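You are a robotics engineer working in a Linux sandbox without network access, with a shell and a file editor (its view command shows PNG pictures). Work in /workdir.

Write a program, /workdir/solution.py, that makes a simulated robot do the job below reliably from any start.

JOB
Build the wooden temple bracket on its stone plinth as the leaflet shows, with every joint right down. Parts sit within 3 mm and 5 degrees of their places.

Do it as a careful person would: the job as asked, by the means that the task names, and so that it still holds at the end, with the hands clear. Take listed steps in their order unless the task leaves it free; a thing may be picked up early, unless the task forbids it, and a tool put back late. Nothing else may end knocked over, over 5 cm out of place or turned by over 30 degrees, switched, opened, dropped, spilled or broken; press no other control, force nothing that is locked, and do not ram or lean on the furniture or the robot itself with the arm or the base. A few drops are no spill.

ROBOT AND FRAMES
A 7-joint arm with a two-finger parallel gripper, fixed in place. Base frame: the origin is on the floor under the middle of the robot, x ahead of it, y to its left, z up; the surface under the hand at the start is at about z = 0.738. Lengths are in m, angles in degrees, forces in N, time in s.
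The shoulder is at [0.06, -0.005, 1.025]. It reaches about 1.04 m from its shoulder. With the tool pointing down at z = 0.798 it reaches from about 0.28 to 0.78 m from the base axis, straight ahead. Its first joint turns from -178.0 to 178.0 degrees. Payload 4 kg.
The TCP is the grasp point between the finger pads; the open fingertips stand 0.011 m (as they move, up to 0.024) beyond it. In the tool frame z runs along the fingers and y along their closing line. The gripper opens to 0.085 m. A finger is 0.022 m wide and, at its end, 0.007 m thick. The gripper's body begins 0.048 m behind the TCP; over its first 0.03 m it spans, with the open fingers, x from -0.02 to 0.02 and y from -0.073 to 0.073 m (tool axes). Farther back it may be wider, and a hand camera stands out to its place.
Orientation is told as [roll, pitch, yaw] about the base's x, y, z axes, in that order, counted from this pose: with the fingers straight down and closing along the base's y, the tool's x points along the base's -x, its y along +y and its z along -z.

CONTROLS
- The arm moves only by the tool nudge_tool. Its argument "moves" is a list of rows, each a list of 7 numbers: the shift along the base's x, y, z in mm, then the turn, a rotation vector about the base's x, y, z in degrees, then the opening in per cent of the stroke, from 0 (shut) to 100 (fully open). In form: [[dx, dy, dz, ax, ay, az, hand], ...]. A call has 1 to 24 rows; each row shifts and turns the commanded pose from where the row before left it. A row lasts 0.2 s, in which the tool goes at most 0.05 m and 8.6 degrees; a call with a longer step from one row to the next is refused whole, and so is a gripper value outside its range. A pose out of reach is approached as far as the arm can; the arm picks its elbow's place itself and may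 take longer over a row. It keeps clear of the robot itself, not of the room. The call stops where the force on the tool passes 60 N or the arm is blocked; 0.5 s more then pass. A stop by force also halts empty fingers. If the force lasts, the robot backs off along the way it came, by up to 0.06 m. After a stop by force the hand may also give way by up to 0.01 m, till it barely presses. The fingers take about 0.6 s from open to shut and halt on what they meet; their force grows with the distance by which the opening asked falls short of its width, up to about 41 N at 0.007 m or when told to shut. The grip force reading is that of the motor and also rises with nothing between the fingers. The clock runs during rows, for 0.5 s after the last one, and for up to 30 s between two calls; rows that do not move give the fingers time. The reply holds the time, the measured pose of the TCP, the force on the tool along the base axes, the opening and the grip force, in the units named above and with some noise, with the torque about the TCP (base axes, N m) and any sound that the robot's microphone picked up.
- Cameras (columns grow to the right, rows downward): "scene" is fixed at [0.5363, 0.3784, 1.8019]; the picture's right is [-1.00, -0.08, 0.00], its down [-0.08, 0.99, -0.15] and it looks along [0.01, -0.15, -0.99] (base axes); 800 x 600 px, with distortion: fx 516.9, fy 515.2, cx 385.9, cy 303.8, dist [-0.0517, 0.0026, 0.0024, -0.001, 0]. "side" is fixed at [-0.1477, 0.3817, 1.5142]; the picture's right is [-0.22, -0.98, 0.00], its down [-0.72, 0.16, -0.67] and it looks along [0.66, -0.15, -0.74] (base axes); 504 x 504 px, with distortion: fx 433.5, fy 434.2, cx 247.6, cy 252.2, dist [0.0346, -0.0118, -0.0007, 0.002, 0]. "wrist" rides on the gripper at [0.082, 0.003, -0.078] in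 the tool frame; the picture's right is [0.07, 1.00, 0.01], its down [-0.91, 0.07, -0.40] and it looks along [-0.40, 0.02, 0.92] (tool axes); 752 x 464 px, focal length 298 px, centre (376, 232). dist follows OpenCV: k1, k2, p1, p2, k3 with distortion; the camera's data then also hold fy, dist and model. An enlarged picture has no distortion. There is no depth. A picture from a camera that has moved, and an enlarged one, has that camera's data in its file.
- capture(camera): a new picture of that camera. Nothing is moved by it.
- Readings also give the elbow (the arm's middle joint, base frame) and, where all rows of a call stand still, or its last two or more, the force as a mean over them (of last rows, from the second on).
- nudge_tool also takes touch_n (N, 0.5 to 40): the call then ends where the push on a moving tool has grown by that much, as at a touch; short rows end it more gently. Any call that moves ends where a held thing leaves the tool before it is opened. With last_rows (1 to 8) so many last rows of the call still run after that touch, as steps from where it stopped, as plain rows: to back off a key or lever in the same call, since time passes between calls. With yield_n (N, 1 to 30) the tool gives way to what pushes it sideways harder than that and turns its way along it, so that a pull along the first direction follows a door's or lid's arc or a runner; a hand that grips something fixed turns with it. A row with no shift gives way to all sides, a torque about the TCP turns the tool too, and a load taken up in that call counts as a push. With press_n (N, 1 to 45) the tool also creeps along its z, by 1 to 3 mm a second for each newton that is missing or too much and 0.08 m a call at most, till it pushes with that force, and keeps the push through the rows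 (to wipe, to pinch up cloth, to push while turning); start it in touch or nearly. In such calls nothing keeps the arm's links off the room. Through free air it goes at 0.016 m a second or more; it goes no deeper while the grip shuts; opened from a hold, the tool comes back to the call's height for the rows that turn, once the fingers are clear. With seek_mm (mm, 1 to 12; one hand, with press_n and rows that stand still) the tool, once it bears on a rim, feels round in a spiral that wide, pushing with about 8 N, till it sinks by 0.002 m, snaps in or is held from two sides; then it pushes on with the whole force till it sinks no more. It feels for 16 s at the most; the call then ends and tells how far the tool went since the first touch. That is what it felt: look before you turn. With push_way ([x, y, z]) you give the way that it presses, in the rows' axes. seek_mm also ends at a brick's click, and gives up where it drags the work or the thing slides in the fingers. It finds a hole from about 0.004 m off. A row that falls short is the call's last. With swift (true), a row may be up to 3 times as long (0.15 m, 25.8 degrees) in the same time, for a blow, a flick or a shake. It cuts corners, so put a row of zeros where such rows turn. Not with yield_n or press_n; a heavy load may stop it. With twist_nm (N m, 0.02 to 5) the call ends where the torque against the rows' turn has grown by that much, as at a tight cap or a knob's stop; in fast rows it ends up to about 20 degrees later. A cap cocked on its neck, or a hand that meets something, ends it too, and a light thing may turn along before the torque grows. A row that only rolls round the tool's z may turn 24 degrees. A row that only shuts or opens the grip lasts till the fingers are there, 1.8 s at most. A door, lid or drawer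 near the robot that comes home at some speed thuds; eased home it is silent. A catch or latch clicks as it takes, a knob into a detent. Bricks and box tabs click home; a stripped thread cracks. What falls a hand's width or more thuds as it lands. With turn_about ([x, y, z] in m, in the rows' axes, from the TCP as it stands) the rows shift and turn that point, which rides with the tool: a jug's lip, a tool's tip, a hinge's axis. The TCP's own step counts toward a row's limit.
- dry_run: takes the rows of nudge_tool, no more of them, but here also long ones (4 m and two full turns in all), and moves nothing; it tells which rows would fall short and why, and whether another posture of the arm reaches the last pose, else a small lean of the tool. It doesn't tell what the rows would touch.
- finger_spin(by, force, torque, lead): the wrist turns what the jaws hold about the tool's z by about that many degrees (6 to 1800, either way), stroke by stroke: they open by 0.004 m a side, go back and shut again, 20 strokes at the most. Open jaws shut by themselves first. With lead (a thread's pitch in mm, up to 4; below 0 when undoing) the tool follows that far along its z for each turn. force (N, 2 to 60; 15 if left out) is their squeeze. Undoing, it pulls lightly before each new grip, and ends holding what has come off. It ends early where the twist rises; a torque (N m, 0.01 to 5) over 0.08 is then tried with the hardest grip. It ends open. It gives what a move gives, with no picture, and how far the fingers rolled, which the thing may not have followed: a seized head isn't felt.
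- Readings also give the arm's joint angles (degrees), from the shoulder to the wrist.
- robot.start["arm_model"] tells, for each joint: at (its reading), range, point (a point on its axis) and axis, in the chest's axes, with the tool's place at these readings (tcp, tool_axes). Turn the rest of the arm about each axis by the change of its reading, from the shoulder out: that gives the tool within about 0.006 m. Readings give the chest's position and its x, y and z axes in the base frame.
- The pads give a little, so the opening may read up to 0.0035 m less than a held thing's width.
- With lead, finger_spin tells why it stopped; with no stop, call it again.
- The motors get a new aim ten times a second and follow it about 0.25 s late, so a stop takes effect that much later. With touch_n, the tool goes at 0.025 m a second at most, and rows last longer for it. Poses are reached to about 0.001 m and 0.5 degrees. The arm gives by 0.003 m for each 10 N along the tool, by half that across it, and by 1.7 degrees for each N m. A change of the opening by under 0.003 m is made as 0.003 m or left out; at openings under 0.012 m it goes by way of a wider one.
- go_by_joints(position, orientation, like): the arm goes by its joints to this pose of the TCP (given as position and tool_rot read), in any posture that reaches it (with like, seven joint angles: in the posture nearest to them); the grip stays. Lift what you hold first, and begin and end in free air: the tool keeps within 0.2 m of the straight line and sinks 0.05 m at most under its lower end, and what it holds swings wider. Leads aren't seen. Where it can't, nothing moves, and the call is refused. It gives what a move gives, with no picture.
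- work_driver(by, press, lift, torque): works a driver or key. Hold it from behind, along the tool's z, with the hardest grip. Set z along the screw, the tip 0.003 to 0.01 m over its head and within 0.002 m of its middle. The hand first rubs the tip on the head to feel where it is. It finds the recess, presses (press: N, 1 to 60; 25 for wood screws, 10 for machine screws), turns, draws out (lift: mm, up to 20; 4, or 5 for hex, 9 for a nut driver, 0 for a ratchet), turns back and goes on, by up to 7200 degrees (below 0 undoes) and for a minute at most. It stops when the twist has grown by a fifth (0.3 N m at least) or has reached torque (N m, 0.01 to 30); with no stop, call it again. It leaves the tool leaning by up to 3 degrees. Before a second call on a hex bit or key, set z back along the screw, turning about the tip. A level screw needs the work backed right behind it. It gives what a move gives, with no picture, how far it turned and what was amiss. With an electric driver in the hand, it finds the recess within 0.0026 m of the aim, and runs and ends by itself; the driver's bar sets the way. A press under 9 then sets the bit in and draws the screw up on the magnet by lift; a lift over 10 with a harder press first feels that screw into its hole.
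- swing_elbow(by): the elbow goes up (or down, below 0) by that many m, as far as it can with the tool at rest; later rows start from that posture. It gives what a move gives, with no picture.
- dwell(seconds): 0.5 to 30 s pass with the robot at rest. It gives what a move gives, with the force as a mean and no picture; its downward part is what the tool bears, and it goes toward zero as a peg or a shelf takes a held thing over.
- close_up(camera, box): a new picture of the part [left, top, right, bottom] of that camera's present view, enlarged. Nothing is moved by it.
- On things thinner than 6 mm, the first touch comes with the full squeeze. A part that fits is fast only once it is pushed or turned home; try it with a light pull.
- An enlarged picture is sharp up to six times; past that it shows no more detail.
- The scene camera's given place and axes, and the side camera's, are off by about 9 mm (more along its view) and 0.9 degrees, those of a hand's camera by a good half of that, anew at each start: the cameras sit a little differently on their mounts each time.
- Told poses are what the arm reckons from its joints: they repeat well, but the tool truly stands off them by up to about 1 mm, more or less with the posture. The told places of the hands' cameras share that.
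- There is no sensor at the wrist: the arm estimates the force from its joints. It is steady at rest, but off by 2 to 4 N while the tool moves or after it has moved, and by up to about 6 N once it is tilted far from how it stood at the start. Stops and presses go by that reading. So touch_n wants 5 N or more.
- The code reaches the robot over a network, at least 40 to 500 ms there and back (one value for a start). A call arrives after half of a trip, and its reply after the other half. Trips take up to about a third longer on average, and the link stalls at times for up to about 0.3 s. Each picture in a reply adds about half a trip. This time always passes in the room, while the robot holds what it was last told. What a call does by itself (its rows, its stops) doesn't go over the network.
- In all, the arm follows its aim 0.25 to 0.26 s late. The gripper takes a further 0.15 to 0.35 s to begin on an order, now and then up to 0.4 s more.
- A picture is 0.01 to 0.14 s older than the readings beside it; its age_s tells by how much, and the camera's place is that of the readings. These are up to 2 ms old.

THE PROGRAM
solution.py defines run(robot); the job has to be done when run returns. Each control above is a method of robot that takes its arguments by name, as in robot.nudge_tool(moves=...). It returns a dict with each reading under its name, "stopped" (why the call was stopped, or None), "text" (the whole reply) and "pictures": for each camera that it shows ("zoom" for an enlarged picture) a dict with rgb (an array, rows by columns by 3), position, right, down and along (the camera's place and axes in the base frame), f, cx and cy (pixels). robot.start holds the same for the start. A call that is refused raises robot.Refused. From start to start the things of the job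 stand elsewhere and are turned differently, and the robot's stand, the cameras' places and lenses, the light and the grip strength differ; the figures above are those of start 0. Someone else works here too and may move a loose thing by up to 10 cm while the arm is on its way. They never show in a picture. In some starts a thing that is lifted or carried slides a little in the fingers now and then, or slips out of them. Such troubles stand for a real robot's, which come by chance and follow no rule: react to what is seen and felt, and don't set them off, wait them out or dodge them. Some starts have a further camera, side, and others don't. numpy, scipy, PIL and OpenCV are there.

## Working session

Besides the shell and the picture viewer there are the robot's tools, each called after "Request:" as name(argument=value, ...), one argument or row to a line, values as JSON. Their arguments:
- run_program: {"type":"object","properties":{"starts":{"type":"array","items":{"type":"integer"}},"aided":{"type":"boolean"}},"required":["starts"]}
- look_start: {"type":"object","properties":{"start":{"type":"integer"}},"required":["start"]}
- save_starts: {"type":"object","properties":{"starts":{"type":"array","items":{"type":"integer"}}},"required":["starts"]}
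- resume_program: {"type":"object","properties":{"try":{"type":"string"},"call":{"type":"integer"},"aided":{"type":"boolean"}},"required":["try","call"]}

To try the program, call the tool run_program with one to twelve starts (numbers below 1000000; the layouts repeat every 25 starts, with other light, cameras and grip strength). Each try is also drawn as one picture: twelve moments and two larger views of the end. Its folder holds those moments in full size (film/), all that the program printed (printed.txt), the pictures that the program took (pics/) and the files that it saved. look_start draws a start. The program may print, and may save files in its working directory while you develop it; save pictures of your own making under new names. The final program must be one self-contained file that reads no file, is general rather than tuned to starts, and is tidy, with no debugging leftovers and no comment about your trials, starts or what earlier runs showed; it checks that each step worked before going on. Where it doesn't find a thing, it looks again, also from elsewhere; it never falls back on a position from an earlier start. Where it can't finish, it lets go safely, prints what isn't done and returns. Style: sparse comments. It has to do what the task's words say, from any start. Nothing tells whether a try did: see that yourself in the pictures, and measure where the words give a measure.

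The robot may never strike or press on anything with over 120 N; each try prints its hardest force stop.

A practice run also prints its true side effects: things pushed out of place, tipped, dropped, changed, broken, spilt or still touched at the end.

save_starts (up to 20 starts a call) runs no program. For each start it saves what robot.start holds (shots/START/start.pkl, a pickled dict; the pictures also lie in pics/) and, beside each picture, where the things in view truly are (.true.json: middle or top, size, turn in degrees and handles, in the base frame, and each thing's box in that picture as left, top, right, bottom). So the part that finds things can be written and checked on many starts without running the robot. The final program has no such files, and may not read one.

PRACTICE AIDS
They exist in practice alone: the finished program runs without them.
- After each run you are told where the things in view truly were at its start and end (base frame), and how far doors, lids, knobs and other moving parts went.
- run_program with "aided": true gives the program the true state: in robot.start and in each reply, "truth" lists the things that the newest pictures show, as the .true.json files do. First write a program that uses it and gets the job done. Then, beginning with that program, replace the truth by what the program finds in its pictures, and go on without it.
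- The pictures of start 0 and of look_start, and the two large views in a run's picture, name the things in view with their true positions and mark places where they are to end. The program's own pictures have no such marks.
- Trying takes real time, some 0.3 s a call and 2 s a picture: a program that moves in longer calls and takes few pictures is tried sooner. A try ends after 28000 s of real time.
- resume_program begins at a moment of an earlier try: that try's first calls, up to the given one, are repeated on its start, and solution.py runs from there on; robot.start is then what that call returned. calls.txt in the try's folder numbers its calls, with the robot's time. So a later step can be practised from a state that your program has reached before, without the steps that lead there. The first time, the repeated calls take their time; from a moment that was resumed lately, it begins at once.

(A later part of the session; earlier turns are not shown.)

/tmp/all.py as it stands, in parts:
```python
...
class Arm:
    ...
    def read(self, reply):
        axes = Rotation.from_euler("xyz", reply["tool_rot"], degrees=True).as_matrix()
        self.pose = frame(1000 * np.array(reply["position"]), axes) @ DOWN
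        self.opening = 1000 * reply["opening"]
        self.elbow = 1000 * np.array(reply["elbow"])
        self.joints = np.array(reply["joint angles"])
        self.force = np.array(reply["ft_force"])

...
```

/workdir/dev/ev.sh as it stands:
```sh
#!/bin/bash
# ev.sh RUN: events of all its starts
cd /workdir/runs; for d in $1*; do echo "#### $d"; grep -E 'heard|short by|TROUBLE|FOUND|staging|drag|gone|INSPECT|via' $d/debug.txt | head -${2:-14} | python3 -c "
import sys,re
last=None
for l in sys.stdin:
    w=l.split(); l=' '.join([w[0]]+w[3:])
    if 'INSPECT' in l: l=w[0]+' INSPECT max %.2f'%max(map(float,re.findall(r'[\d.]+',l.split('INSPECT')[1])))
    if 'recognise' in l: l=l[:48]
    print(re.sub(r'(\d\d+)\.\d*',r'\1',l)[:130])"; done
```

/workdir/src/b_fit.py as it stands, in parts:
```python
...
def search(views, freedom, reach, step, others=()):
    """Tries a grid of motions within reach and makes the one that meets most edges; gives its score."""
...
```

Request:
run_program(
  starts=[25,38,39,36,45,46,48,49,50,52,53,55],
)

```text
start 25: the program ran to its end; ended at 792 s after 474 calls; force stops 0; side effects: none; picture: runs/031_start25/film.png
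truly, at the start (base frame, m): stone plinth middle [0.566, 0.321, 0.762], turned 59.0 degrees; round column middle [0.723, 0.187, 0.768], turned 159.0 degrees; large cross block middle [0.667, 0.106, 0.753], turned 108.0 degrees; short blue arm middle [0.286, 0.387, 0.753], turned 133.0 degrees; short green arm middle [0.442, 0.225, 0.753], turned 170.0 degrees; grooved block middle [0.76, -0.074, 0.748], turned -116.0 degrees; grooved block middle [0.893, 0.253, 0.748], turned -167.0 degrees; grooved block middle [0.534, 0.147, 0.748], turned 135.0 degrees; grooved block middle [0.643, 0.008, 0.748], turned -23.0 degrees; small cross block middle [0.599, 0.155, 0.748], turned -57.0 degrees; long blue arm middle [0.29, 0.572, 0.753], turned -122.0 degrees; long green arm middle [0.417, 0.468, 0.753], turned 47.0 degrees; grooved block middle [0.75, 0.141, 0.748], turned 61.0 degrees; grooved block middle [0.756, 0.035, 0.748], turned -84.0 degrees; grooved block middle [0.875, 0.128, 0.748], turned -107.0 degrees; grooved block middle [0.716, 0.249, 0.748], turned 153.0 degrees
truly, at the end (base frame, m): stone plinth middle [0.566, 0.321, 0.762], turned 59.0 degrees; round column middle [0.566, 0.322, 0.801], turned -121.0 degrees; large cross block middle [0.566, 0.322, 0.836], turned 60.0 degrees; short blue arm middle [0.566, 0.322, 0.853], turned -120.0 degrees; short green arm middle [0.566, 0.321, 0.853], turned 150.0 degrees; grooved block middle [0.635, 0.281, 0.907], turned -121.0 degrees; grooved block middle [0.606, 0.39, 0.907], turned 149.0 degrees; grooved block middle [0.545, 0.285, 0.872], turned -120.0 degrees; grooved block middle [0.602, 0.301, 0.872], turned -30.0 degrees; small cross block middle [0.566, 0.321, 0.872], turned -120.0 degrees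; long blue arm middle [0.566, 0.321, 0.888], turned -120.0 degrees; long green arm middle [0.566, 0.321, 0.888], turned -30.0 degrees; grooved block middle [0.529, 0.342, 0.872], turned -30.0 degrees; grooved block middle [0.526, 0.253, 0.907], turned -31.0 degrees; grooved block middle [0.497, 0.361, 0.907], turned -121.0 degrees; grooved block middle [0.587, 0.358, 0.872], turned -120.0 degrees
474 END 0

start 38: the program ran to its end; ended at 3455 s after 1236 calls; force stops 0; side effects: none; picture: runs/031_start38/film.png
truly, at the start (base frame, m): stone plinth middle [0.553, 0.311, 0.76], turned 58.0 degrees; round column middle [0.774, -0.076, 0.768], turned -35.0 degrees; large cross block middle [0.569, 0.134, 0.751], turned -165.0 degrees; short blue arm middle [0.351, 0.294, 0.751], turned 126.0 degrees; short green arm middle [0.252, 0.442, 0.751], turned -176.0 degrees; grooved block middle [0.565, 0.025, 0.746], turned 86.0 degrees; grooved block middle [0.488, 0.15, 0.746], turned 66.0 degrees; grooved block middle [0.741, 0.002, 0.746], turned -65.0 degrees; grooved block middle [0.636, 0.205, 0.746], turned 179.0 degrees; small cross block middle [0.665, -0.042, 0.746], turned 163.0 degrees; long blue arm middle [0.478, 0.469, 0.751], turned -146.0 degrees; long green arm middle [0.438, 0.516, 0.751], turned 48.0 degrees; grooved block middle [0.905, 0.164, 0.746], turned 16.0 degrees; grooved block middle [0.673, 0.067, 0.746], turned 164.0 degrees; grooved block middle [0.732, 0.169, 0.746], turned -130.0 degrees; grooved block middle [0.823, 0.118, 0.746], turned 8.0 degrees
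truly, at the end (base frame, m): stone plinth middle [0.553, 0.311, 0.76], turned 58.0 degrees; round column middle [0.552, 0.311, 0.803], turned 58.0 degrees; large cross block middle [0.552, 0.311, 0.841], turned -32.0 degrees; short blue arm middle [0.553, 0.311, 0.86], turned -122.0 degrees; short green arm middle [0.249, 0.442, 0.751], turned -177.0 degrees; grooved block middle [0.565, 0.025, 0.746], turned 86.0 degrees; grooved block middle [0.488, 0.15, 0.746], turned 66.0 degrees; grooved block middle [0.741, 0.002, 0.746], turned -65.0 degrees; grooved block middle [0.636, 0.205, 0.746], turned 179.0 degrees; small cross block middle [0.665, -0.042, 0.746], turned 163.0 degrees; long blue arm middle [0.478, 0.469, 0.751], turned -146.0 degrees; long green arm middle [0.438, 0.516, 0.751], turned 48.0 degrees; grooved block middle [0.905, 0.164, 0.746], turned 16.0 degrees; grooved block middle [0.673, 0.067, 0.746], turned 164.0 degrees; grooved block middle [0.732, 0.169, 0.746], turned -130.0 degrees; grooved block middle [0.823, 0.118, 0.746], turned 8.0 degrees
302  the large cross block is not where it was
482  no short green arm can be found
588  no short green arm can be found
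1031  no short green arm can be found
1110  no short green arm can be found
1163  no short green arm can be found
TIME CAP

start 39: the program ran to its end; ended at 835 s after 476 calls; force stops 0; side effects: none; picture: runs/031_start39/film.png
truly, at the start (base frame, m): stone plinth middle [0.512, 0.301, 0.761], turned -37.0 degrees; round column middle [0.807, 0.27, 0.768], turned -134.0 degrees; large cross block middle [0.664, 0.121, 0.752], turned 174.0 degrees; short blue arm middle [0.277, 0.333, 0.752], turned 49.0 degrees; short green arm middle [0.135, 0.419, 0.752], turned -84.0 degrees; grooved block middle [0.561, 0.125, 0.746], turned -62.0 degrees; grooved block middle [0.695, -0.069, 0.746], turned -41.0 degrees; grooved block middle [0.831, 0.332, 0.746], turned -125.0 degrees; grooved block middle [0.566, 0.019, 0.746], turned 130.0 degrees; small cross block middle [0.797, 0.016, 0.746], turned -28.0 degrees; long blue arm middle [0.282, 0.528, 0.752], turned -134.0 degrees; long green arm middle [0.443, 0.215, 0.752], turned -45.0 degrees; grooved block middle [0.749, 0.048, 0.746], turned -176.0 degrees; grooved block middle [0.656, 0.351, 0.746], turned 4.0 degrees; grooved block middle [0.617, 0.245, 0.746], turned -61.0 degrees; grooved block middle [0.721, 0.195, 0.746], turned 83.0 degrees
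truly, at the end (base frame, m): stone plinth middle [0.512, 0.301, 0.761], turned -37.0 degrees; round column middle [0.513, 0.301, 0.804], turned -127.0 degrees; large cross block middle [0.513, 0.301, 0.842], turned 53.0 degrees; short blue arm middle [0.513, 0.301, 0.861], turned -37.0 degrees; short green arm middle [0.513, 0.301, 0.861], turned 52.0 degrees; grooved block middle [0.54, 0.337, 0.881], turned 52.0 degrees; grooved block middle [0.46, 0.233, 0.919], turned 143.0 degrees; grooved block middle [0.444, 0.354, 0.919], turned -127.0 degrees; grooved block middle [0.581, 0.249, 0.919], turned -127.0 degrees; small cross block middle [0.513, 0.302, 0.881], turned 52.0 degrees; long blue arm middle [0.513, 0.302, 0.899], turned -38.0 degrees; long green arm middle [0.512, 0.302, 0.899], turned 52.0 degrees; grooved block middle [0.565, 0.37, 0.919], turned 142.0 degrees; grooved block middle [0.477, 0.329, 0.881], turned -37.0 degrees; grooved block middle [0.549, 0.274, 0.881], turned 143.0 degrees; grooved block middle [0.485, 0.266, 0.881], turned 52.0 degrees
394  the green beam is not where it was
476 END 0

start 36: the program ran to its end; ended at 852 s after 482 calls; force stops 0; side effects: none; picture: runs/031_start36/film.png
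truly, at the start (base frame, m): stone plinth middle [0.605, 0.214, 0.765], turned -29.0 degrees; round column middle [0.696, -0.146, 0.772], turned 66.0 degrees; large cross block middle [0.517, 0.121, 0.756], turned 80.0 degrees; short blue arm middle [0.263, 0.557, 0.756], turned -134.0 degrees; short green arm middle [0.16, 0.39, 0.756], turned 131.0 degrees; grooved block middle [0.796, 0.036, 0.751], turned -118.0 degrees; grooved block middle [0.31, 0.254, 0.751], turned -73.0 degrees; grooved block middle [0.714, -0.013, 0.751], turned -42.0 degrees; grooved block middle [0.578, 0.064, 0.751], turned -115.0 degrees; small cross block middle [0.663, 0.024, 0.751], turned -103.0 degrees; long blue arm middle [0.53, 0.308, 0.756], turned 57.0 degrees; long green arm middle [0.409, 0.417, 0.756], turned 50.0 degrees; grooved block middle [0.791, -0.032, 0.751], turned -10.0 degrees; grooved block middle [0.473, 0.011, 0.751], turned -99.0 degrees; grooved block middle [0.63, -0.052, 0.751], turned -103.0 degrees; grooved block middle [0.412, 0.073, 0.751], turned 4.0 degrees
truly, at the end (base frame, m): stone plinth middle [0.605, 0.214, 0.765], turned -29.0 degrees; round column middle [0.605, 0.215, 0.806], turned 62.0 degrees; large cross block middle [0.605, 0.215, 0.842], turned -28.0 degrees; short blue arm middle [0.606, 0.215, 0.86], turned -28.0 degrees; short green arm middle [0.606, 0.216, 0.86], turned -118.0 degrees; grooved block middle [0.678, 0.176, 0.914], turned -118.0 degrees; grooved block middle [0.645, 0.287, 0.914], turned 151.0 degrees; grooved block middle [0.585, 0.177, 0.879], turned 61.0 degrees; grooved block middle [0.644, 0.194, 0.879], turned -28.0 degrees; small cross block middle [0.606, 0.215, 0.879], turned 151.0 degrees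; long blue arm middle [0.606, 0.215, 0.895], turned 151.0 degrees; long green arm middle [0.605, 0.215, 0.895], turned 61.0 degrees; grooved block middle [0.566, 0.143, 0.914], turned -29.0 degrees; grooved block middle [0.626, 0.253, 0.879], turned 61.0 degrees; grooved block middle [0.534, 0.254, 0.914], turned -119.0 degrees; grooved block middle [0.568, 0.236, 0.879], turned 151.0 degrees
482 END 0

start 45: the program ran to its end; ended at 804 s after 479 calls; force stops 0; side effects: none; picture: runs/031_start45/film.png
truly, at the start (base frame, m): stone plinth middle [0.52, 0.234, 0.769], turned -54.0 degrees; round column middle [0.664, 0.235, 0.776], turned 114.0 degrees; large cross block middle [0.706, 0.025, 0.76], turned 99.0 degrees; short blue arm middle [0.619, 0.349, 0.76], turned -60.0 degrees; short green arm middle [0.146, 0.415, 0.76], turned 112.0 degrees; grooved block middle [0.644, -0.037, 0.754], turned -34.0 degrees; grooved block middle [0.587, -0.078, 0.754], turned -1.0 degrees; grooved block middle [0.552, 0.101, 0.754], turned 15.0 degrees; grooved block middle [0.403, 0.183, 0.754], turned 155.0 degrees; small cross block middle [0.413, 0.084, 0.754], turned -109.0 degrees; long blue arm middle [0.447, 0.317, 0.76], turned -146.0 degrees; long green arm middle [0.262, 0.588, 0.76], turned -136.0 degrees; grooved block middle [0.454, 0.047, 0.754], turned -7.0 degrees; grooved block middle [0.754, 0.157, 0.754], turned -81.0 degrees; grooved block middle [0.543, 0.02, 0.754], turned 7.0 degrees; grooved block middle [0.695, 0.091, 0.754], turned -41.0 degrees
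truly, at the end (base frame, m): stone plinth middle [0.52, 0.234, 0.769], turned -54.0 degrees; round column middle [0.52, 0.234, 0.812], turned 36.0 degrees; large cross block middle [0.52, 0.234, 0.849], turned 35.0 degrees; short blue arm middle [0.52, 0.234, 0.868], turned 125.0 degrees; short green arm middle [0.52, 0.234, 0.868], turned -144.0 degrees; grooved block middle [0.589, 0.284, 0.925], turned 125.0 degrees; grooved block middle [0.45, 0.184, 0.925], turned -54.0 degrees; grooved block middle [0.494, 0.27, 0.887], turned -54.0 degrees; grooved block middle [0.546, 0.197, 0.887], turned -55.0 degrees; small cross block middle [0.52, 0.234, 0.887], turned 126.0 degrees; long blue arm middle [0.52, 0.234, 0.905], turned 125.0 degrees; long green arm middle [0.52, 0.234, 0.905], turned 36.0 degrees; grooved block middle [0.557, 0.26, 0.887], turned -144.0 degrees; grooved block middle [0.47, 0.303, 0.925], turned -145.0 degrees; grooved block middle [0.484, 0.208, 0.887], turned 36.0 degrees; grooved block middle [0.569, 0.164, 0.925], turned 35.0 degrees
479 END 0

start 46: the program ran to its end; ended at 867 s after 461 calls; force stops 0; side effects: none; picture: runs/031_start46/film.png
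truly, at the start (base frame, m): stone plinth middle [0.536, 0.284, 0.759], turned -55.0 degrees; round column middle [0.758, -0.01, 0.765], turned -169.0 degrees; large cross block middle [0.675, 0.219, 0.75], turned 165.0 degrees; short blue arm middle [0.343, 0.277, 0.75], turned -9.0 degrees; short green arm middle [0.164, 0.41, 0.75], turned 149.0 degrees; grooved block middle [0.356, 0.345, 0.746], turned -111.0 degrees; grooved block middle [0.599, 0.057, 0.746], turned -130.0 degrees; grooved block middle [0.675, 0.034, 0.746], turned -73.0 degrees; grooved block middle [0.723, 0.311, 0.746], turned 116.0 degrees; small cross block middle [0.403, 0.181, 0.746], turned 58.0 degrees; long blue arm middle [0.438, 0.474, 0.75], turned 49.0 degrees; long green arm middle [0.295, 0.562, 0.75], turned 53.0 degrees; grooved block middle [0.511, 0.157, 0.746], turned 54.0 degrees; grooved block middle [0.579, 0.182, 0.746], turned -33.0 degrees; grooved block middle [0.826, 0.245, 0.746], turned 137.0 degrees; grooved block middle [0.699, 0.361, 0.746], turned 84.0 degrees
truly, at the end (base frame, m): stone plinth middle [0.536, 0.284, 0.759], turned -55.0 degrees; round column middle [0.537, 0.285, 0.797], turned -146.0 degrees; large cross block middle [0.537, 0.284, 0.83], turned -146.0 degrees; short blue arm middle [0.537, 0.284, 0.846], turned 125.0 degrees; short green arm middle [0.537, 0.284, 0.846], turned -145.0 degrees; grooved block middle [0.581, 0.222, 0.897], turned 35.0 degrees; grooved block middle [0.493, 0.347, 0.897], turned 35.0 degrees; grooved block middle [0.599, 0.328, 0.897], turned 125.0 degrees; grooved block middle [0.504, 0.261, 0.864], turned 35.0 degrees; small cross block middle [0.537, 0.285, 0.864], turned -55.0 degrees; long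 blue arm middle [0.537, 0.284, 0.879], turned -55.0 degrees; long green arm middle [0.537, 0.284, 0.879], turned -145.0 degrees; grooved block middle [0.514, 0.317, 0.864], turned -55.0 degrees; grooved block middle [0.56, 0.252, 0.864], turned 125.0 degrees; grooved block middle [0.475, 0.241, 0.897], turned 125.0 degrees; grooved block middle [0.57, 0.307, 0.864], turned 35.0 degrees
461 END 0

start 48: the program ran to its end; ended at 2987 s after 853 calls; force stops 0; side effects: wj short blue is still touched; picture: runs/031_start48/film.png
truly, at the start (base frame, m): stone plinth middle [0.508, 0.311, 0.767], turned 44.0 degrees; round column middle [0.627, 0.073, 0.774], turned -44.0 degrees; large cross block middle [0.834, 0.241, 0.759], turned -139.0 degrees; short blue arm middle [0.279, 0.331, 0.759], turned -16.0 degrees; short green arm middle [0.167, 0.398, 0.759], turned -54.0 degrees; grooved block middle [0.493, 0.135, 0.754], turned 159.0 degrees; grooved block middle [0.601, 0.114, 0.754], turned -136.0 degrees; grooved block middle [0.383, 0.231, 0.754], turned 11.0 degrees; grooved block middle [0.516, 0.188, 0.754], turned -138.0 degrees; small cross block middle [0.662, -0.012, 0.754], turned -26.0 degrees; long blue arm middle [0.277, 0.622, 0.759], turned -128.0 degrees; long green arm middle [0.436, 0.397, 0.759], turned 54.0 degrees; grooved block middle [0.859, 0.104, 0.754], turned 13.0 degrees; grooved block middle [0.758, 0.128, 0.754], turned 176.0 degrees; grooved block middle [0.752, 0.303, 0.754], turned -145.0 degrees; grooved block middle [0.732, -0.011, 0.754], turned 118.0 degrees
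truly, at the end (base frame, m): stone plinth middle [0.508, 0.311, 0.767], turned 44.0 degrees; round column middle [0.507, 0.312, 0.806], turned -136.0 degrees; large cross block middle [0.507, 0.311, 0.839], turned 134.0 degrees; short blue arm middle [0.287, 0.318, 0.783], turned 14.0 degrees; short green arm middle [0.167, 0.398, 0.759], turned -54.0 degrees; grooved block middle [0.493, 0.135, 0.754], turned 159.0 degrees; grooved block middle [0.601, 0.114, 0.754], turned -136.0 degrees; grooved block middle [0.383, 0.231, 0.754], turned 11.0 degrees; grooved block middle [0.516, 0.188, 0.754], turned -138.0 degrees; small cross block middle [0.662, -0.012, 0.754], turned -26.0 degrees; long blue arm middle [0.277, 0.622, 0.759], turned -128.0 degrees; long green arm middle [0.436, 0.397, 0.759], turned 54.0 degrees; grooved block middle [0.859, 0.104, 0.754], turned 13.0 degrees; grooved block middle [0.758, 0.128, 0.754], turned 176.0 degrees; grooved block middle [0.752, 0.303, 0.754], turned -145.0 degrees; grooved block middle [0.732, -0.011, 0.754], turned 118.0 degrees
303  the hand was stopped on its way
598  the short blue arm is not where it was
TIME CAP

start 49: the program ran to its end; ended at 959 s after 499 calls; force stops 0; side effects: none; picture: runs/031_start49/film.png
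truly, at the start (base frame, m): stone plinth middle [0.501, 0.373, 0.77], turned -128.0 degrees; round column middle [0.464, 0.212, 0.778], turned 61.0 degrees; large cross block middle [0.736, 0.108, 0.761], turned -109.0 degrees; short blue arm middle [0.3, 0.376, 0.761], turned -48.0 degrees; short green arm middle [0.119, 0.492, 0.761], turned 140.0 degrees; grooved block middle [0.736, 0.264, 0.755], turned -160.0 degrees; grooved block middle [0.652, 0.224, 0.755], turned 129.0 degrees; grooved block middle [0.667, 0.462, 0.755], turned -159.0 degrees; grooved block middle [0.615, 0.126, 0.755], turned 122.0 degrees; small cross block middle [0.816, 0.202, 0.755], turned 71.0 degrees; long blue arm middle [0.372, 0.553, 0.761], turned 51.0 degrees; long green arm middle [0.42, 0.468, 0.761], turned -154.0 degrees; grooved block middle [0.629, 0.062, 0.755], turned -110.0 degrees; grooved block middle [0.614, 0.284, 0.755], turned 175.0 degrees; grooved block middle [0.6, 0.51, 0.755], turned 135.0 degrees; grooved block middle [0.758, 0.336, 0.755], turned -24.0 degrees
truly, at the end (base frame, m): stone plinth middle [0.501, 0.373, 0.77], turned -128.0 degrees; round column middle [0.502, 0.372, 0.815], turned -38.0 degrees; large cross block middle [0.501, 0.372, 0.854], turned -39.0 degrees; short blue arm middle [0.502, 0.373, 0.873], turned 51.0 degrees; short green arm middle [0.501, 0.372, 0.873], turned 141.0 degrees; grooved block middle [0.446, 0.303, 0.933], turned 141.0 degrees; grooved block middle [0.465, 0.401, 0.894], turned 142.0 degrees; grooved block middle [0.538, 0.343, 0.894], turned 141.0 degrees; grooved block middle [0.57, 0.317, 0.933], turned -129.0 degrees; small cross block middle [0.501, 0.372, 0.894], turned 141.0 degrees;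 long blue arm middle [0.501, 0.372, 0.912], turned 51.0 degrees; long green arm middle [0.501, 0.372, 0.912], turned -39.0 degrees; grooved block middle [0.432, 0.428, 0.933], turned 52.0 degrees; grooved block middle [0.473, 0.336, 0.894], turned 52.0 degrees; grooved block middle [0.531, 0.409, 0.894], turned 51.0 degrees; grooved block middle [0.557, 0.442, 0.933], turned -39.0 degrees
 60  the column is not where it was
499 END 0

start 50: the program ran to its end; ended at 843 s after 503 calls; force stops 0; side effects: none; picture: runs/031_start50/film.png
truly, at the start (base frame, m): stone plinth middle [0.566, 0.321, 0.762], turned 59.0 degrees; round column middle [0.723, 0.187, 0.768], turned 159.0 degrees; large cross block middle [0.667, 0.106, 0.753], turned 108.0 degrees; short blue arm middle [0.286, 0.387, 0.753], turned 133.0 degrees; short green arm middle [0.442, 0.225, 0.753], turned 170.0 degrees; grooved block middle [0.76, -0.074, 0.748], turned -116.0 degrees; grooved block middle [0.893, 0.253, 0.748], turned -167.0 degrees; grooved block middle [0.534, 0.147, 0.748], turned 135.0 degrees; grooved block middle [0.643, 0.008, 0.748], turned -23.0 degrees; small cross block middle [0.599, 0.155, 0.748], turned -57.0 degrees; long blue arm middle [0.29, 0.572, 0.753], turned -122.0 degrees; long green arm middle [0.417, 0.468, 0.753], turned 47.0 degrees; grooved block middle [0.75, 0.141, 0.748], turned 61.0 degrees; grooved block middle [0.756, 0.035, 0.748], turned -84.0 degrees; grooved block middle [0.875, 0.128, 0.748], turned -107.0 degrees; grooved block middle [0.716, 0.249, 0.748], turned 153.0 degrees
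truly, at the end (base frame, m): stone plinth middle [0.566, 0.321, 0.762], turned 59.0 degrees; round column middle [0.566, 0.321, 0.801], turned -121.0 degrees; large cross block middle [0.566, 0.321, 0.836], turned 60.0 degrees; short blue arm middle [0.566, 0.322, 0.853], turned -120.0 degrees; short green arm middle [0.566, 0.322, 0.853], turned 150.0 degrees; grooved block middle [0.634, 0.281, 0.907], turned -121.0 degrees; grooved block middle [0.606, 0.39, 0.907], turned 150.0 degrees; grooved block middle [0.545, 0.286, 0.872], turned -120.0 degrees; grooved block middle [0.602, 0.3, 0.872], turned -30.0 degrees; small cross block middle [0.566, 0.321, 0.872], turned -120.0 degrees; long blue arm middle [0.566, 0.321, 0.888], turned -120.0 degrees; long green arm middle [0.566, 0.321, 0.888], turned -30.0 degrees; grooved block middle [0.53, 0.342, 0.872], turned -30.0 degrees; grooved block middle [0.526, 0.253, 0.907], turned -31.0 degrees; grooved block middle [0.497, 0.361, 0.907], turned -121.0 degrees; grooved block middle [0.587, 0.357, 0.872], turned -120.0 degrees
296  the grooved block is not where it was
503 END 0

start 52: the program ran to its end; ended at 1416 s after 653 calls; force stops 0; side effects: none; picture: runs/031_start52/film.png
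truly, at the start (base frame, m): stone plinth middle [0.512, 0.416, 0.757], turned -89.0 degrees; round column middle [0.622, 0.288, 0.764], turned -147.0 degrees; large cross block middle [0.447, 0.215, 0.748], turned 112.0 degrees; short blue arm middle [0.368, 0.294, 0.748], turned -49.0 degrees; short green arm middle [0.172, 0.475, 0.748], turned 0.0 degrees; grooved block middle [0.263, 0.393, 0.743], turned 48.0 degrees; grooved block middle [0.798, 0.152, 0.743], turned -163.0 degrees; grooved block middle [0.697, 0.384, 0.743], turned -60.0 degrees; grooved block middle [0.692, 0.322, 0.743], turned 93.0 degrees; small cross block middle [0.652, 0.201, 0.743], turned 117.0 degrees; long blue arm middle [0.372, 0.529, 0.748], turned -131.0 degrees; long green arm middle [0.356, 0.61, 0.748], turned 53.0 degrees; grooved block middle [0.696, 0.063, 0.743], turned -175.0 degrees; grooved block middle [0.742, 0.109, 0.743], turned 93.0 degrees; grooved block middle [0.524, 0.158, 0.743], turned -176.0 degrees; grooved block middle [0.633, 0.353, 0.743], turned -97.0 degrees
truly, at the end (base frame, m): stone plinth middle [0.512, 0.416, 0.757], turned -89.0 degrees; round column middle [0.513, 0.416, 0.797], turned 91.0 degrees; large cross block middle [0.513, 0.416, 0.832], turned 2.0 degrees; short blue arm middle [0.513, 0.416, 0.849], turned 92.0 degrees; short green arm middle [0.513, 0.416, 0.849], turned 3.0 degrees; grooved block middle [0.471, 0.414, 0.868], turned -177.0 degrees; grooved block middle [0.593, 0.42, 0.903], turned -89.0 degrees; grooved block middle [0.511, 0.458, 0.868], turned -88.0 degrees; grooved block middle [0.554, 0.418, 0.868], turned 3.0 degrees; small cross block middle [0.513, 0.416, 0.868], turned 3.0 degrees; long blue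 arm middle [0.513, 0.416, 0.884], turned -87.0 degrees; long green arm middle [0.513, 0.416, 0.884], turned 3.0 degrees; grooved block middle [0.433, 0.411, 0.903], turned -88.0 degrees; grooved block middle [0.509, 0.496, 0.903], turned -178.0 degrees; grooved block middle [0.516, 0.336, 0.903], turned -179.0 degrees; grooved block middle [0.515, 0.374, 0.868], turned -87.0 degrees
Not done: a part sits 3.2 mm off its place.
489  the blue beam is not where it was
653 END 0

start 53: the program ran to its end; ended at 989 s after 501 calls; force stops 0; side effects: none; picture: runs/031_start53/film.png
truly, at the start (base frame, m): stone plinth middle [0.56, 0.227, 0.773], turned -49.0 degrees; round column middle [0.637, 0.137, 0.781], turned 164.0 degrees; large cross block middle [0.824, 0.167, 0.763], turned -7.0 degrees; short blue arm middle [0.308, 0.316, 0.763], turned -38.0 degrees; short green arm middle [0.463, 0.11, 0.763], turned 120.0 degrees; grooved block middle [0.707, -0.034, 0.758], turned -171.0 degrees; grooved block middle [0.785, -0.033, 0.758], turned 46.0 degrees; grooved block middle [0.832, -0.061, 0.758], turned 39.0 degrees; grooved block middle [0.679, 0.377, 0.758], turned 77.0 degrees; small cross block middle [0.804, 0.084, 0.758], turned 10.0 degrees; long blue arm middle [0.563, 0.365, 0.763], turned 35.0 degrees; long green arm middle [0.529, 0.438, 0.763], turned -127.0 degrees; grooved block middle [0.681, 0.184, 0.758], turned 64.0 degrees; grooved block middle [0.708, 0.323, 0.758], turned 102.0 degrees; grooved block middle [0.629, -0.063, 0.758], turned 120.0 degrees; grooved block middle [0.578, 0.012, 0.758], turned -157.0 degrees
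truly, at the end (base frame, m): stone plinth middle [0.56, 0.227, 0.773], turned -49.0 degrees; round column middle [0.56, 0.228, 0.817], turned 131.0 degrees; large cross block middle [0.56, 0.228, 0.856], turned 41.0 degrees; short blue arm middle [0.56, 0.227, 0.876], turned 131.0 degrees; short green arm middle [0.56, 0.228, 0.876], turned -139.0 degrees; grooved block middle [0.502, 0.295, 0.935], turned -139.0 degrees; grooved block middle [0.626, 0.285, 0.935], turned 131.0 degrees; grooved block middle [0.493, 0.169, 0.935], turned -49.0 degrees; grooved block middle [0.595, 0.258, 0.896], turned 41.0 degrees; small cross block middle [0.56, 0.227, 0.896], turned 41.0 degrees; long blue arm middle [0.559, 0.227, 0.914], turned -49.0 degrees; long green arm middle [0.559, 0.227, 0.914], turned 41.0 degrees; grooved block middle [0.59, 0.192, 0.896], turned 131.0 degrees; grooved block middle [0.53, 0.262, 0.896], turned -49.0 degrees; grooved block middle [0.617, 0.161, 0.935], turned -139.0 degrees; grooved block middle [0.525, 0.197, 0.896], turned 41.0 degrees
 79  the hand was stopped on its way
501 END 0

start 55: the program ran to its end; ended at 913 s after 483 calls; force stops 0; side effects: none; picture: runs/031_start55/film.png
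truly, at the start (base frame, m): stone plinth middle [0.558, 0.377, 0.775], turned -14.0 degrees; round column middle [0.614, 0.115, 0.783], turned 0.0 degrees; large cross block middle [0.718, 0.352, 0.766], turned 37.0 degrees; short blue arm middle [0.352, 0.319, 0.766], turned 140.0 degrees; short green arm middle [0.169, 0.378, 0.766], turned 150.0 degrees; grooved block middle [0.398, 0.229, 0.76], turned 123.0 degrees; grooved block middle [0.693, 0.124, 0.76], turned -49.0 degrees; grooved block middle [0.679, 0.057, 0.76], turned -47.0 degrees; grooved block middle [0.526, 0.083, 0.76], turned 26.0 degrees; small cross block middle [0.547, 0.198, 0.76], turned 80.0 degrees; long blue arm middle [0.336, 0.515, 0.766], turned 57.0 degrees; long green arm middle [0.23, 0.566, 0.766], turned 45.0 degrees; grooved block middle [0.752, 0.212, 0.76], turned 114.0 degrees; grooved block middle [0.474, 0.218, 0.76], turned -78.0 degrees; grooved block middle [0.791, 0.101, 0.76], turned 28.0 degrees; grooved block middle [0.651, 0.278, 0.76], turned -63.0 degrees
truly, at the end (base frame, m): stone plinth middle [0.558, 0.377, 0.775], turned -14.0 degrees; round column middle [0.558, 0.377, 0.82], turned -104.0 degrees; large cross block middle [0.558, 0.377, 0.859], turned 76.0 degrees; short blue arm middle [0.558, 0.377, 0.878], turned -14.0 degrees; short green arm middle [0.558, 0.376, 0.878], turned -104.0 degrees; grooved block middle [0.569, 0.421, 0.899], turned -104.0 degrees; grooved block middle [0.644, 0.355, 0.938], turned -104.0 degrees; grooved block middle [0.58, 0.462, 0.938], turned 166.0 degrees; grooved block middle [0.472, 0.398, 0.938], turned -104.0 degrees; small cross block middle [0.558, 0.376, 0.899], turned -14.0 degrees; long blue arm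 middle [0.558, 0.376, 0.917], turned -14.0 degrees; long green arm middle [0.558, 0.376, 0.917], turned -104.0 degrees; grooved block middle [0.547, 0.331, 0.899], turned 76.0 degrees; grooved block middle [0.513, 0.388, 0.899], turned -14.0 degrees; grooved block middle [0.536, 0.29, 0.938], turned -14.0 degrees; grooved block middle [0.603, 0.365, 0.899], turned 166.0 degrees
326  the hand was stopped on its way
422  the hand was stopped on its way
483 END 0
```

```bash
cd /workdir; for s in 25 39 36 45 46 49 50 52 53 55; do echo "## $s: $(grep -E 'truing' runs/031_start$s/debug.txt | awk '{print $6,$7,$8,$9}' | tr '\n' ';') $(dev/ev.sh 031_start$s 99 | grep INSPECT)"; done; for s in 38 48 52; do echo "## $s"; grep -E " plinth |calibrated|plaque" runs/031_start$s/debug.txt | cut -c1-330; done; grep -E " plinth |calibrated|plaque" runs/030_start38/debug.txt | cut -c1-330
```

```text
## 25: 2.14 [ 0.51 0.07;1.91 [ 0.08 0.07;1.54 [ 0. 0.41; 472 INSPECT max 1.50
## 39: 1.47 [-0.72 -0.76 -0.;1.02 [-0.15 -0.05 -0.; 474 INSPECT max 0.85
## 36: 1.92 [ 0.13 -1.4;1.04 [ 0.28 -0.31;1.18 [-0.43 0.16 -0.; 480 INSPECT max 0.73
## 45: 1.43 [-0.03 0.82 -0.;1.57 [ 0.29 0.88;1.07 [-0.05 0.46 -0.; 477 INSPECT max 1.33
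## 46: 1.19 [ 0.09 -0.24; 459 INSPECT max 0.87
## 49: 1.83 [-0.89 0.79 -0.;1.77 [-0.91 0.36 -0.;1.47 [-0.58 0.18 -0.; 497 INSPECT max 1.21
## 50: 1.43 [ 0.04 -0.28;1.28 [ 0.03 -0.06;2.05 [ 0.15 0.2; 501 INSPECT max 1.36
## 52: 3.34 [-0.47 1.27 0.;2.78 [-0.19 0.74 0.;2.58 [-0.25 0.33 0.; 651 INSPECT max 3.17
## 53: 3.55 [ 1.3 -1.81;2.93 [ 0.99 -1.28;2.46 [ 1.06 -0.19; 499 INSPECT max 2.02
## 55: 1.31 [-0.27 -0.84 -0.; 481 INSPECT max 0.82
## 38
 40   67   82 plinth 13 0.56 0.90
 56   81  135 calibrated 735.41 1.05 [0.39 0.45 0.46 0.46 0.5  0.52 0.55 0.63 0.65 0.71 0.73 0.78 0.79 0.82 0.87 0.87 0.87 0.88 0.92] Counter()
 56   81  135 plaque [0. 0. 0. 0.]
 58  103  142 plaque [1. 0. 0. 0.]
## 48
 39   66   63 plinth 13 0.57 0.39
 55   81  119 calibrated 744.39 0.93 [0.28 0.4  0.4  0.41 0.43 0.46 0.48 0.6  0.63 0.65 0.65 0.7  0.73 0.75 0.75 0.83 0.84 0.84 0.85] Counter()
 55   81  119 plaque [1. 0. 0. 0.]
## 52
 39   60   78 plinth 14 0.67 0.46
 55   74  133 calibrated 733.57 0.97 [0.14 0.17 0.18 0.22 0.23 0.23 0.25 0.26 0.26 0.29 0.32 0.35 0.43 0.43 0.51 0.52 0.53 0.54 0.89] Counter()
 55   74  133 plaque [0. 0. 0. 1.]
 40   66   69 plinth 13 0.55 1.03
 56   81  120 calibrated 735.20 1.05 [0.39 0.44 0.45 0.5  0.5  0.51 0.55 0.61 0.65 0.69 0.73 0.79 0.79 0.84 0.87 0.87 0.87 0.88 0.92] Counter()
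 56   81  120 plaque [0. 0. 0. 0.]
 58  101  126 plaque [1. 0. 0. 0.]
```

```bash
cd /workdir; for d in runs/03*; do python3 - $d <<'E'
import sys,re
t=open(sys.argv[1]+'/debug.txt').read()
m=re.search(r'calibrated (\S+) (\S+) \[(.*?)\]',t); q=list(map(float,m.group(3).split())); p=re.search(r' plinth (.*)',t).group(1)
print(sys.argv[1][5:],p,m.group(1),m.group(2),'min',q[0],'med',q[len(q)//2],'max',q[-1])
E
done; cat src/b_fit.py
```

```text
030_start25 14 0.70 0.87 737.58 0.97 min 0.65 med 0.86 max 0.95
030_start26 14 0.80 0.93 733.98 0.99 min 0.7 med 0.83 max 0.96
030_start29 14 0.72 0.56 739.38 1.02 min 0.65 med 0.84 max 0.94
030_start33 13 0.71 1.48 736.98 1.05 min 0.64 med 0.85 max 0.95
030_start35 13 0.59 0.68 731.57 1.04 min 0.61 med 0.75 max 0.91
030_start36 14 0.70 0.40 741.07 1.00 min 0.63 med 0.85 max 0.94
030_start38 13 0.55 1.03 735.20 1.05 min 0.39 med 0.69 max 0.92
030_start39 13 0.71 0.57 736.20 1.05 min 0.54 med 0.86 max 0.96
030_start40 13 0.75 0.39 737.27 0.98 min 0.47 med 0.79 max 0.94
030_start42 13 0.75 1.04 745.11 1.05 min 0.69 med 0.83 max 0.92
030_start43 14 0.74 1.11 748.90 0.94 min 0.7 med 0.88 max 0.97
030_start44 11 0.68 0.72 732.48 1.06 min 0.37 med 0.72 max 0.88
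031_start25 14 0.72 0.84 737.68 0.97 min 0.66 med 0.86 max 0.95
031_start36 14 0.70 0.72 741.15 1.00 min 0.65 med 0.86 max 0.94
031_start38 13 0.56 0.90 735.41 1.05 min 0.39 med 0.71 max 0.92
031_start39 13 0.70 0.57 736.24 1.05 min 0.55 med 0.86 max 0.96
031_start45 12 0.72 0.50 743.21 1.04 min 0.6 med 0.84 max 0.94
031_start46 13 0.72 0.41 736.42 0.93 min 0.45 med 0.76 max 0.9
031_start48 13 0.57 0.39 744.39 0.93 min 0.28 med 0.65 max 0.85
031_start49 12 0.74 0.71 744.18 1.09 min 0.72 med 0.89 max 0.94
031_start50 13 0.74 0.75 738.30 0.97 min 0.66 med 0.82 max 0.96
031_start52 14 0.67 0.46 733.57 0.97 min 0.14 med 0.29 max 0.89
031_start53 13 0.73 0.67 746.17 1.08 min 0.54 med 0.81 max 0.93
031_start55 13 0.77 1.08 749.76 1.08 min 0.66 med 0.87 max 0.94


class Mount:
    """The correction from a camera's told place to its true one."""

    def __init__(self):
        self.error = np.eye(4)


def told_pose(picture):
    u, _, vt = np.linalg.svd(np.array([picture["right"], picture["down"], picture["along"]]).T)
    return frame(1000 * np.array(picture["position"]), u @ vt)


class View:
    """A picture with its camera; the screen is the part of the robot that may stand in the way."""

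    def __init__(self, picture, mount, screen=None):
        self.f, self.centre = picture["f"], np.array([picture["cx"], picture["cy"]], float)
        self.matrix = np.array([[self.f, 0, self.centre[0]], [0, self.f, self.centre[1]], [0, 0, 1]])
        self.rgb = np.ascontiguousarray(picture["rgb"], np.uint8)
        self.size = np.array(self.rgb.shape[1::-1])
        if picture.get("dist") is not None:
            lens = self.matrix.copy()
            lens[1, 1] = picture.get("fy", self.f)
            self.rgb = cv2.undistort(self.rgb, lens, np.array(picture["dist"], float), None, self.matrix)
        self.told = told_pose(picture)
        self.mount, self.screen = mount, screen
        self.drift = np.zeros(3)

    @property
    def pose(self):
        pose = self.told @ self.mount.error
        pose[:3, 3] += self.drift
        return pose

    @property
    def eye(self):
        return self.pose[:3, 3]

    def project(self, points):
        q = apply(inverse(self.pose), points)
        return self.centre + self.f * q[..., :2] / np.maximum(q[..., 2:], 1.0)

    def rays(self, pixels):
        q = (np.asarray(pixels, float) - self.centre) / self.f
        return unit(np.concatenate([q, np.ones_like(q[..., :1])], axis=-1) @ self.pose[:3, :3].T)

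    def ground(self, pixels, height):
        rays = self.rays(pixels)
        return self.eye + rays * ((height - self.eye[2]) / rays[..., 2])[..., None]

    def pixel_size(self, point):
        return max(apply(inverse(self.pose), point)[2], 30.0) / self.f

    def frames(self, part):
        pixels = self.project(part.bounds)
        return (pixels.max(0) > 0).all() and (pixels.min(0) < self.size).all()

    def near(self, part, scenery):
        """Those of the scenery that could hide some of the part."""
        sights = np.array([p.centre for p in [part, *scenery]]) - self.eye
        sizes = np.arcsin(np.minimum([p.radius for p in [part, *scenery]] / np.linalg.norm(sights, axis=1), 1))
        apart = np.arccos(np.clip(unit(sights[1:]) @ unit(sights[0]), -1, 1))
        return list(itertools.compress(scenery, apart < sizes[1:] + sizes[0]))

    def silhouette(self, parts):
        mask = np.zeros(self.rgb.shape[:2], np.uint8)
        for part in filter(self.frames, parts):
            for solid in part.shape.solids:
                outline = cv2.convexHull((8 * self.project(part.world(solid))).astype(np.int32))
                cv2.fillConvexPoly(mask, outline, 1, shift=3)
        return mask

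    def shows(self, points, parts=()):
        pixels = self.project(points)
        eye = self.eye
        seen = ((pixels > 3) & (pixels < self.size - 4)).all(1) & ((points - eye) @ self.pose[:3, 2] > 20)
        if self.screen is not None and seen.any():
            seen[seen] = ~self.screen.hides(points[seen], eye, -0.7)
        for part in parts:
            if seen.any():
                seen[seen] = ~part.hides(points[seen], eye)
        return seen

    def sample(self, pixels):
        maps = pixels.reshape(len(pixels), -1, 2).astype(np.float32)
        colours = cv2.remap(self.rgb, maps, None, cv2.INTER_LINEAR, borderMode=cv2.BORDER_REPLICATE)
        return colours.reshape(pixels.shape[:-1] + (3,)).astype(np.float32)


class Trace:
    """A part's visible edge points in one view, with the picture's contrast across each."""

    def __init__(self, view, part, scenery, reach, stride):
        self.view, self.part = view, part
        shape = part.shape
        sight = part.local(view.eye) - shape.points
        left, right = (sight * shape.left).sum(1) > 0, (sight * shape.right).sum(1) > 0
        outline = (left != right) & shape.convex
        end_on = np.abs((unit(sight) * shape.ways).sum(1)) > 0.96
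        index = np.flatnonzero((outline | (shape.sharp & (left | right))) & ~end_on)[::stride]
        index = index[view.shows(part.world(shape.points[index]), scenery)]
        self.count = len(index)
        if not self.count:
            return
        self.index, self.outline = index, outline[index]
        # A bevelled edge shows its farther lip as the outline where the bevel itself is in sight.
        on_left = ((sight * (shape.left + shape.right)).sum(1) > 0) != left
        share = np.where(outline, on_left, 0.5)[:, None]
        self.points = (shape.points + share * shape.left_lip + (1 - share) * shape.right_lip)[index]
        self.weight = np.where(self.outline, 1.0, 0.5)
        world = part.world(self.points)
        self.origin = view.project(world)
        along = unit(view.project(part.world(self.points + 0.1 * shape.ways[index])) - self.origin)
        self.normal = along[:, ::-1] * (1, -1)
        self.mm = apply(inverse(view.pose), world)[:, 2] / view.f
        self.pixel = float(np.median(self.mm))
        self.half = int(reach / self.pixel) + 4
        steps = np.arange(-self.half - 1, self.half + 2)
        line = self.origin[:, None] + steps[:, None] * self.normal[:, None]
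        colours = np.mean([view.sample(line + k * along[:, None]) for k in (-2, -1, 0, 1, 2)], axis=0)
        change = ndimage.gaussian_filter1d(colours, 0.9, axis=1, order=1, mode="nearest")[:, 1:-1]
        grey = change.mean(2)
        level = ndimage.uniform_filter1d(colours.mean(2), 15, axis=1, mode="nearest")[:, 1:-1]
        self.contrast = np.sqrt(grey ** 2 + 2 * ((change - grey[..., None]) ** 2).sum(2)) / (level + 30)
        usual = 0.012 if shape.colour == "stone" else 0.025
        excess = np.maximum(self.contrast - max(2.5 * np.percentile(self.contrast, 35), usual / 4), 0)
        self.strength = excess / (excess + usual)
        before, here, after = self.contrast[:, :-2], self.contrast[:, 1:-1], self.contrast[:, 2:]
        self.peaks = self.strength[:, 1:-1] * ((here > before) & (here >= after))
        self.places = steps[2:-2] + np.clip(0.5 * (after - before) / np.maximum(2 * here - before - after, 1e-9), -1, 1)

    def offsets(self, world):
        return ((self.view.project(world) - self.origin) * self.normal).sum(-1)

    def slopes(self, world):
        """Pixels across the edge for each mm that a point moves in the base frame."""
        pose = self.view.pose
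        q = apply(inverse(pose), world)
        slope = np.c_[self.normal, -(self.normal * q[:, :2]).sum(1) / q[:, 2]]
        return (slope * self.view.f / q[:, 2:]) @ pose[:3, :3].T

    def match(self, world, tolerance):
        """Gives the way to the likeliest picture edge, in mm, and how far to trust it."""
        gaps = (self.places - self.offsets(world)[:, None]) * self.mm[:, None]
        trust = self.peaks * np.exp(-0.5 * (gaps / max(tolerance, 0.8 * self.pixel)) ** 2)
        best = np.arange(self.count), trust.argmax(1)
        return gaps[best], trust[best]

    def agreement(self):
        """Sums of matched and of all edge weight, apart for edges along and across the part."""
        trust = self.match(self.part.world(self.points), 0.3)[1]
        weight = np.where(self.outline, 1.0, 0.25)
        lengthwise = (np.abs(self.part.shape.ways[self.index, 0]) > 0.7).astype(int)
        return np.array([np.bincount(lengthwise, w, 2) for w in (weight * np.minimum(trust / 0.4, 1), weight)])


def trace_all(views, parts, others, reach, stride=1):
    scenery = list(parts) + [p for p in others if p not in parts]
    traces = [Trace(view, part, view.near(part, scenery), reach, stride)
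              for view in views for part in parts if view.frames(part)]
    return [t for t in traces if t.count >= 6]


class Freedom:
    """A small rigid motion that a fit may give some parts, in the axes of a frame, with its likely size."""

    def __init__(self, parts, axes, spread):
        self.parts, self.axes, self.spread = list(parts), axes, np.array(spread, float) + 1e-5
        self.total = np.zeros(len(self.spread))

    def affects(self, trace):
        return trace.part in self.parts

    def columns(self, trace, world, slopes):
        return self.twist_columns(self.axes, world, slopes)

    @staticmethod
    def twist_columns(axes, world, slopes):
        return np.c_[slopes @ axes[:3, :3], np.radians(np.cross(world - axes[:3, 3], slopes) @ axes[:3, :3])]

    def motion(self, step):
        shift, spin = step.reshape(2, 3) @ self.axes[:3, :3].T
        return frame(shift) @ about(self.axes[:3, 3], turn(spin))

    def advance(self, step):
        motion = self.motion(step)
        for part in self.parts:
            part.pose = motion @ part.pose
        self.axes = self.axes @ frame(step[:3])


class MountFreedom(Freedom):
    def __init__(self, mount, spread):
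        super().__init__([], None, spread)
        self.mount = mount

    def affects(self, trace):
        return trace.view.mount is self.mount

    def columns(self, trace, world, slopes):
        return -self.twist_columns(trace.view.pose, world, slopes)

    def advance(self, step):
        self.mount.error = self.mount.error @ frame(step[:3]) @ turn(step[3:])


class DriftFreedom(Freedom):
    """The arm's own error of place in the posture where some views were taken."""

    def __init__(self, views, spread):
        super().__init__([], None, [spread] * 3)
        self.views, self.total = views, views[0].drift.copy()

    def affects(self, trace):
        return trace.view in self.views

    def columns(self, trace, world, slopes):
        return -slopes

    def advance(self, step):
        for view in self.views:
            view.drift = view.drift + step


class ScaleFreedom(Freedom):
    def __init__(self, parts, spread):
        super().__init__(parts, None, [spread])

    def columns(self, trace, world, slopes):
        return ((world - trace.part.pose[:3, 3]) * slopes).sum(1, keepdims=True)

    def advance(self, step):
        for part in self.parts:
            part.scale *= 1 + step[0]


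def loose(part, shift, yaw, height=0.0, tilt=0.0):
    axes = frame(part.centre) @ turn(heading(part.pose[:, 0]) * Z)
    return Freedom([part], axes, [shift, shift, height, tilt, tilt, yaw])


class Tie:
    """A joint that keeps two parts together within its play; a bar may slide along a block's groove."""

    def __init__(self, upper, lower, on_upper, on_lower):
        ways = [Y] if upper.shape.is_bar and not lower.shape.is_bar else [X, Y]
        self.upper, self.lower, self.ways = upper, lower, np.repeat(ways, len(on_upper), axis=0) @ upper.pose[:3, :3].T
        self.on_upper, self.on_lower = np.tile([on_upper, on_lower], (len(ways), 1))
        self.slack = np.clip(self.gaps(), -0.6, 0.6)

    def gaps(self):
        return ((self.lower.world(self.on_lower) - self.upper.world(self.on_upper)) * self.ways).sum(1)

    def columns(self, freedom):
        sign = (self.upper in freedom.parts) - (self.lower in freedom.parts)
        if not sign:
            return np.zeros((len(self.ways), len(freedom.spread)))
        return sign * freedom.columns(None, self.upper.world(self.on_upper), self.ways)


def fit(views, parts, freedoms, others=(), rounds=(1.0, 0.4), ties=()):
    """Moves the freedoms till the parts' edges lie on the pictures' edges, and rates each part."""
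    bounds = np.cumsum([0] + [len(f.spread) for f in freedoms])
    slots = [np.arange(a, b) for a, b in zip(bounds, bounds[1:])]
    stiffness = np.concatenate([f.spread for f in freedoms]) ** -2
    for start in rounds:
        traces = trace_all(views, parts, others, 3 * start + 1)
        for tolerance in start * np.array([1, 1, 0.8, 0.65, 0.5, 0.5]):
            lhs, rhs = np.diag(stiffness), -stiffness * np.concatenate([f.total for f in freedoms])
            for trace in traces:
                active = [i for i, f in enumerate(freedoms) if f.affects(trace)]
                if active:
                    world = trace.part.world(trace.points)
                    gaps, trust = trace.match(world, tolerance)
                    slopes = trace.slopes(world) * trace.mm[:, None]
                    J = np.hstack([freedoms[i].columns(trace, world, slopes) for i in active])
                    weighted = J.T * (trust * trace.weight / (0.3 ** 2 + (0.7 * trace.pixel) ** 2))
                    index = np.concatenate([slots[i] for i in active])
                    lhs[np.ix_(index, index)] += weighted @ J
                    rhs[index] += weighted @ gaps
            for tie in ties:
                J = np.hstack([tie.columns(freedom) for freedom in freedoms])
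                lhs += J.T @ J / 0.4 ** 2
                rhs += J.T @ (tie.gaps() - tie.slack) / 0.4 ** 2
            step = np.linalg.solve(lhs, rhs)
            for freedom, slot in zip(freedoms, slots):
                freedom.advance(step[slot])
                freedom.total += step[slot]
    for part in parts:
        matched, total = sum((t.agreement() for t in traces if t.part is part), np.zeros((2, 2)))
        share = np.sqrt(total)
        part.evidence = total.sum()
        part.quality = float((matched / (total + 1e-9)) @ share / (share.sum() + 1e-9))


def search(views, freedom, reach, step, others=()):
    """Tries a grid of motions within reach and makes the one that meets most edges; gives its score."""
    reach = np.array(reach, float)
    corners = apply(inverse(freedom.axes), np.vstack([p.corners for p in freedom.parts]))
    levers = [np.radians(np.linalg.norm(np.delete(corners, k, axis=1), axis=1).max()) for k in range(3)]
    steps = step / np.array([1, 1, 1] + levers)
    travel = np.linalg.norm(reach[:3]) + reach[3:] @ levers
    stride = 1 + sum(len(p.shape.points) for p in freedom.parts) // 500
    traces = trace_all(views, freedom.parts, others, 1.2 * travel + step, stride)
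    grid = np.stack(np.meshgrid(*map(span, reach, steps), indexing="ij"), -1).reshape(-1, 6).astype(np.float32)
    scores, total = np.zeros(len(grid)), 5.0
    for trace in traces:
        world = trace.part.world(trace.points)
        J = freedom.columns(trace, world, trace.slopes(world)).astype(np.float32)
        width = max(0.7 * step / trace.pixel, 0.8)
        bell = np.exp(-0.5 * (span(2 * width, 1) / width) ** 2)
        peaks = np.pad(trace.peaks, ((0, 0), (1, 1)))
        table = np.exp(ndimage.grey_dilation(np.log(peaks + 1e-4), structure=np.log(bell)[None])).astype(np.float32)
        rows = np.arange(trace.count) * table.shape[1]
        for k in range(0, len(grid), 4000):
            cells = np.clip(grid[k:k + 4000] @ J.T + (trace.half + 0.5), 0, 2 * trace.half).astype(np.int32)
            scores[k:k + 4000] += table.ravel()[cells + rows] @ trace.weight.astype(np.float32)
        total += trace.weight.sum()
    scores = scores / total - 0.01 * ((grid / (reach + 1e-9)) ** 2).sum(1)
    freedom.advance(grid[scores.argmax()].astype(float))
    return scores.max()
```

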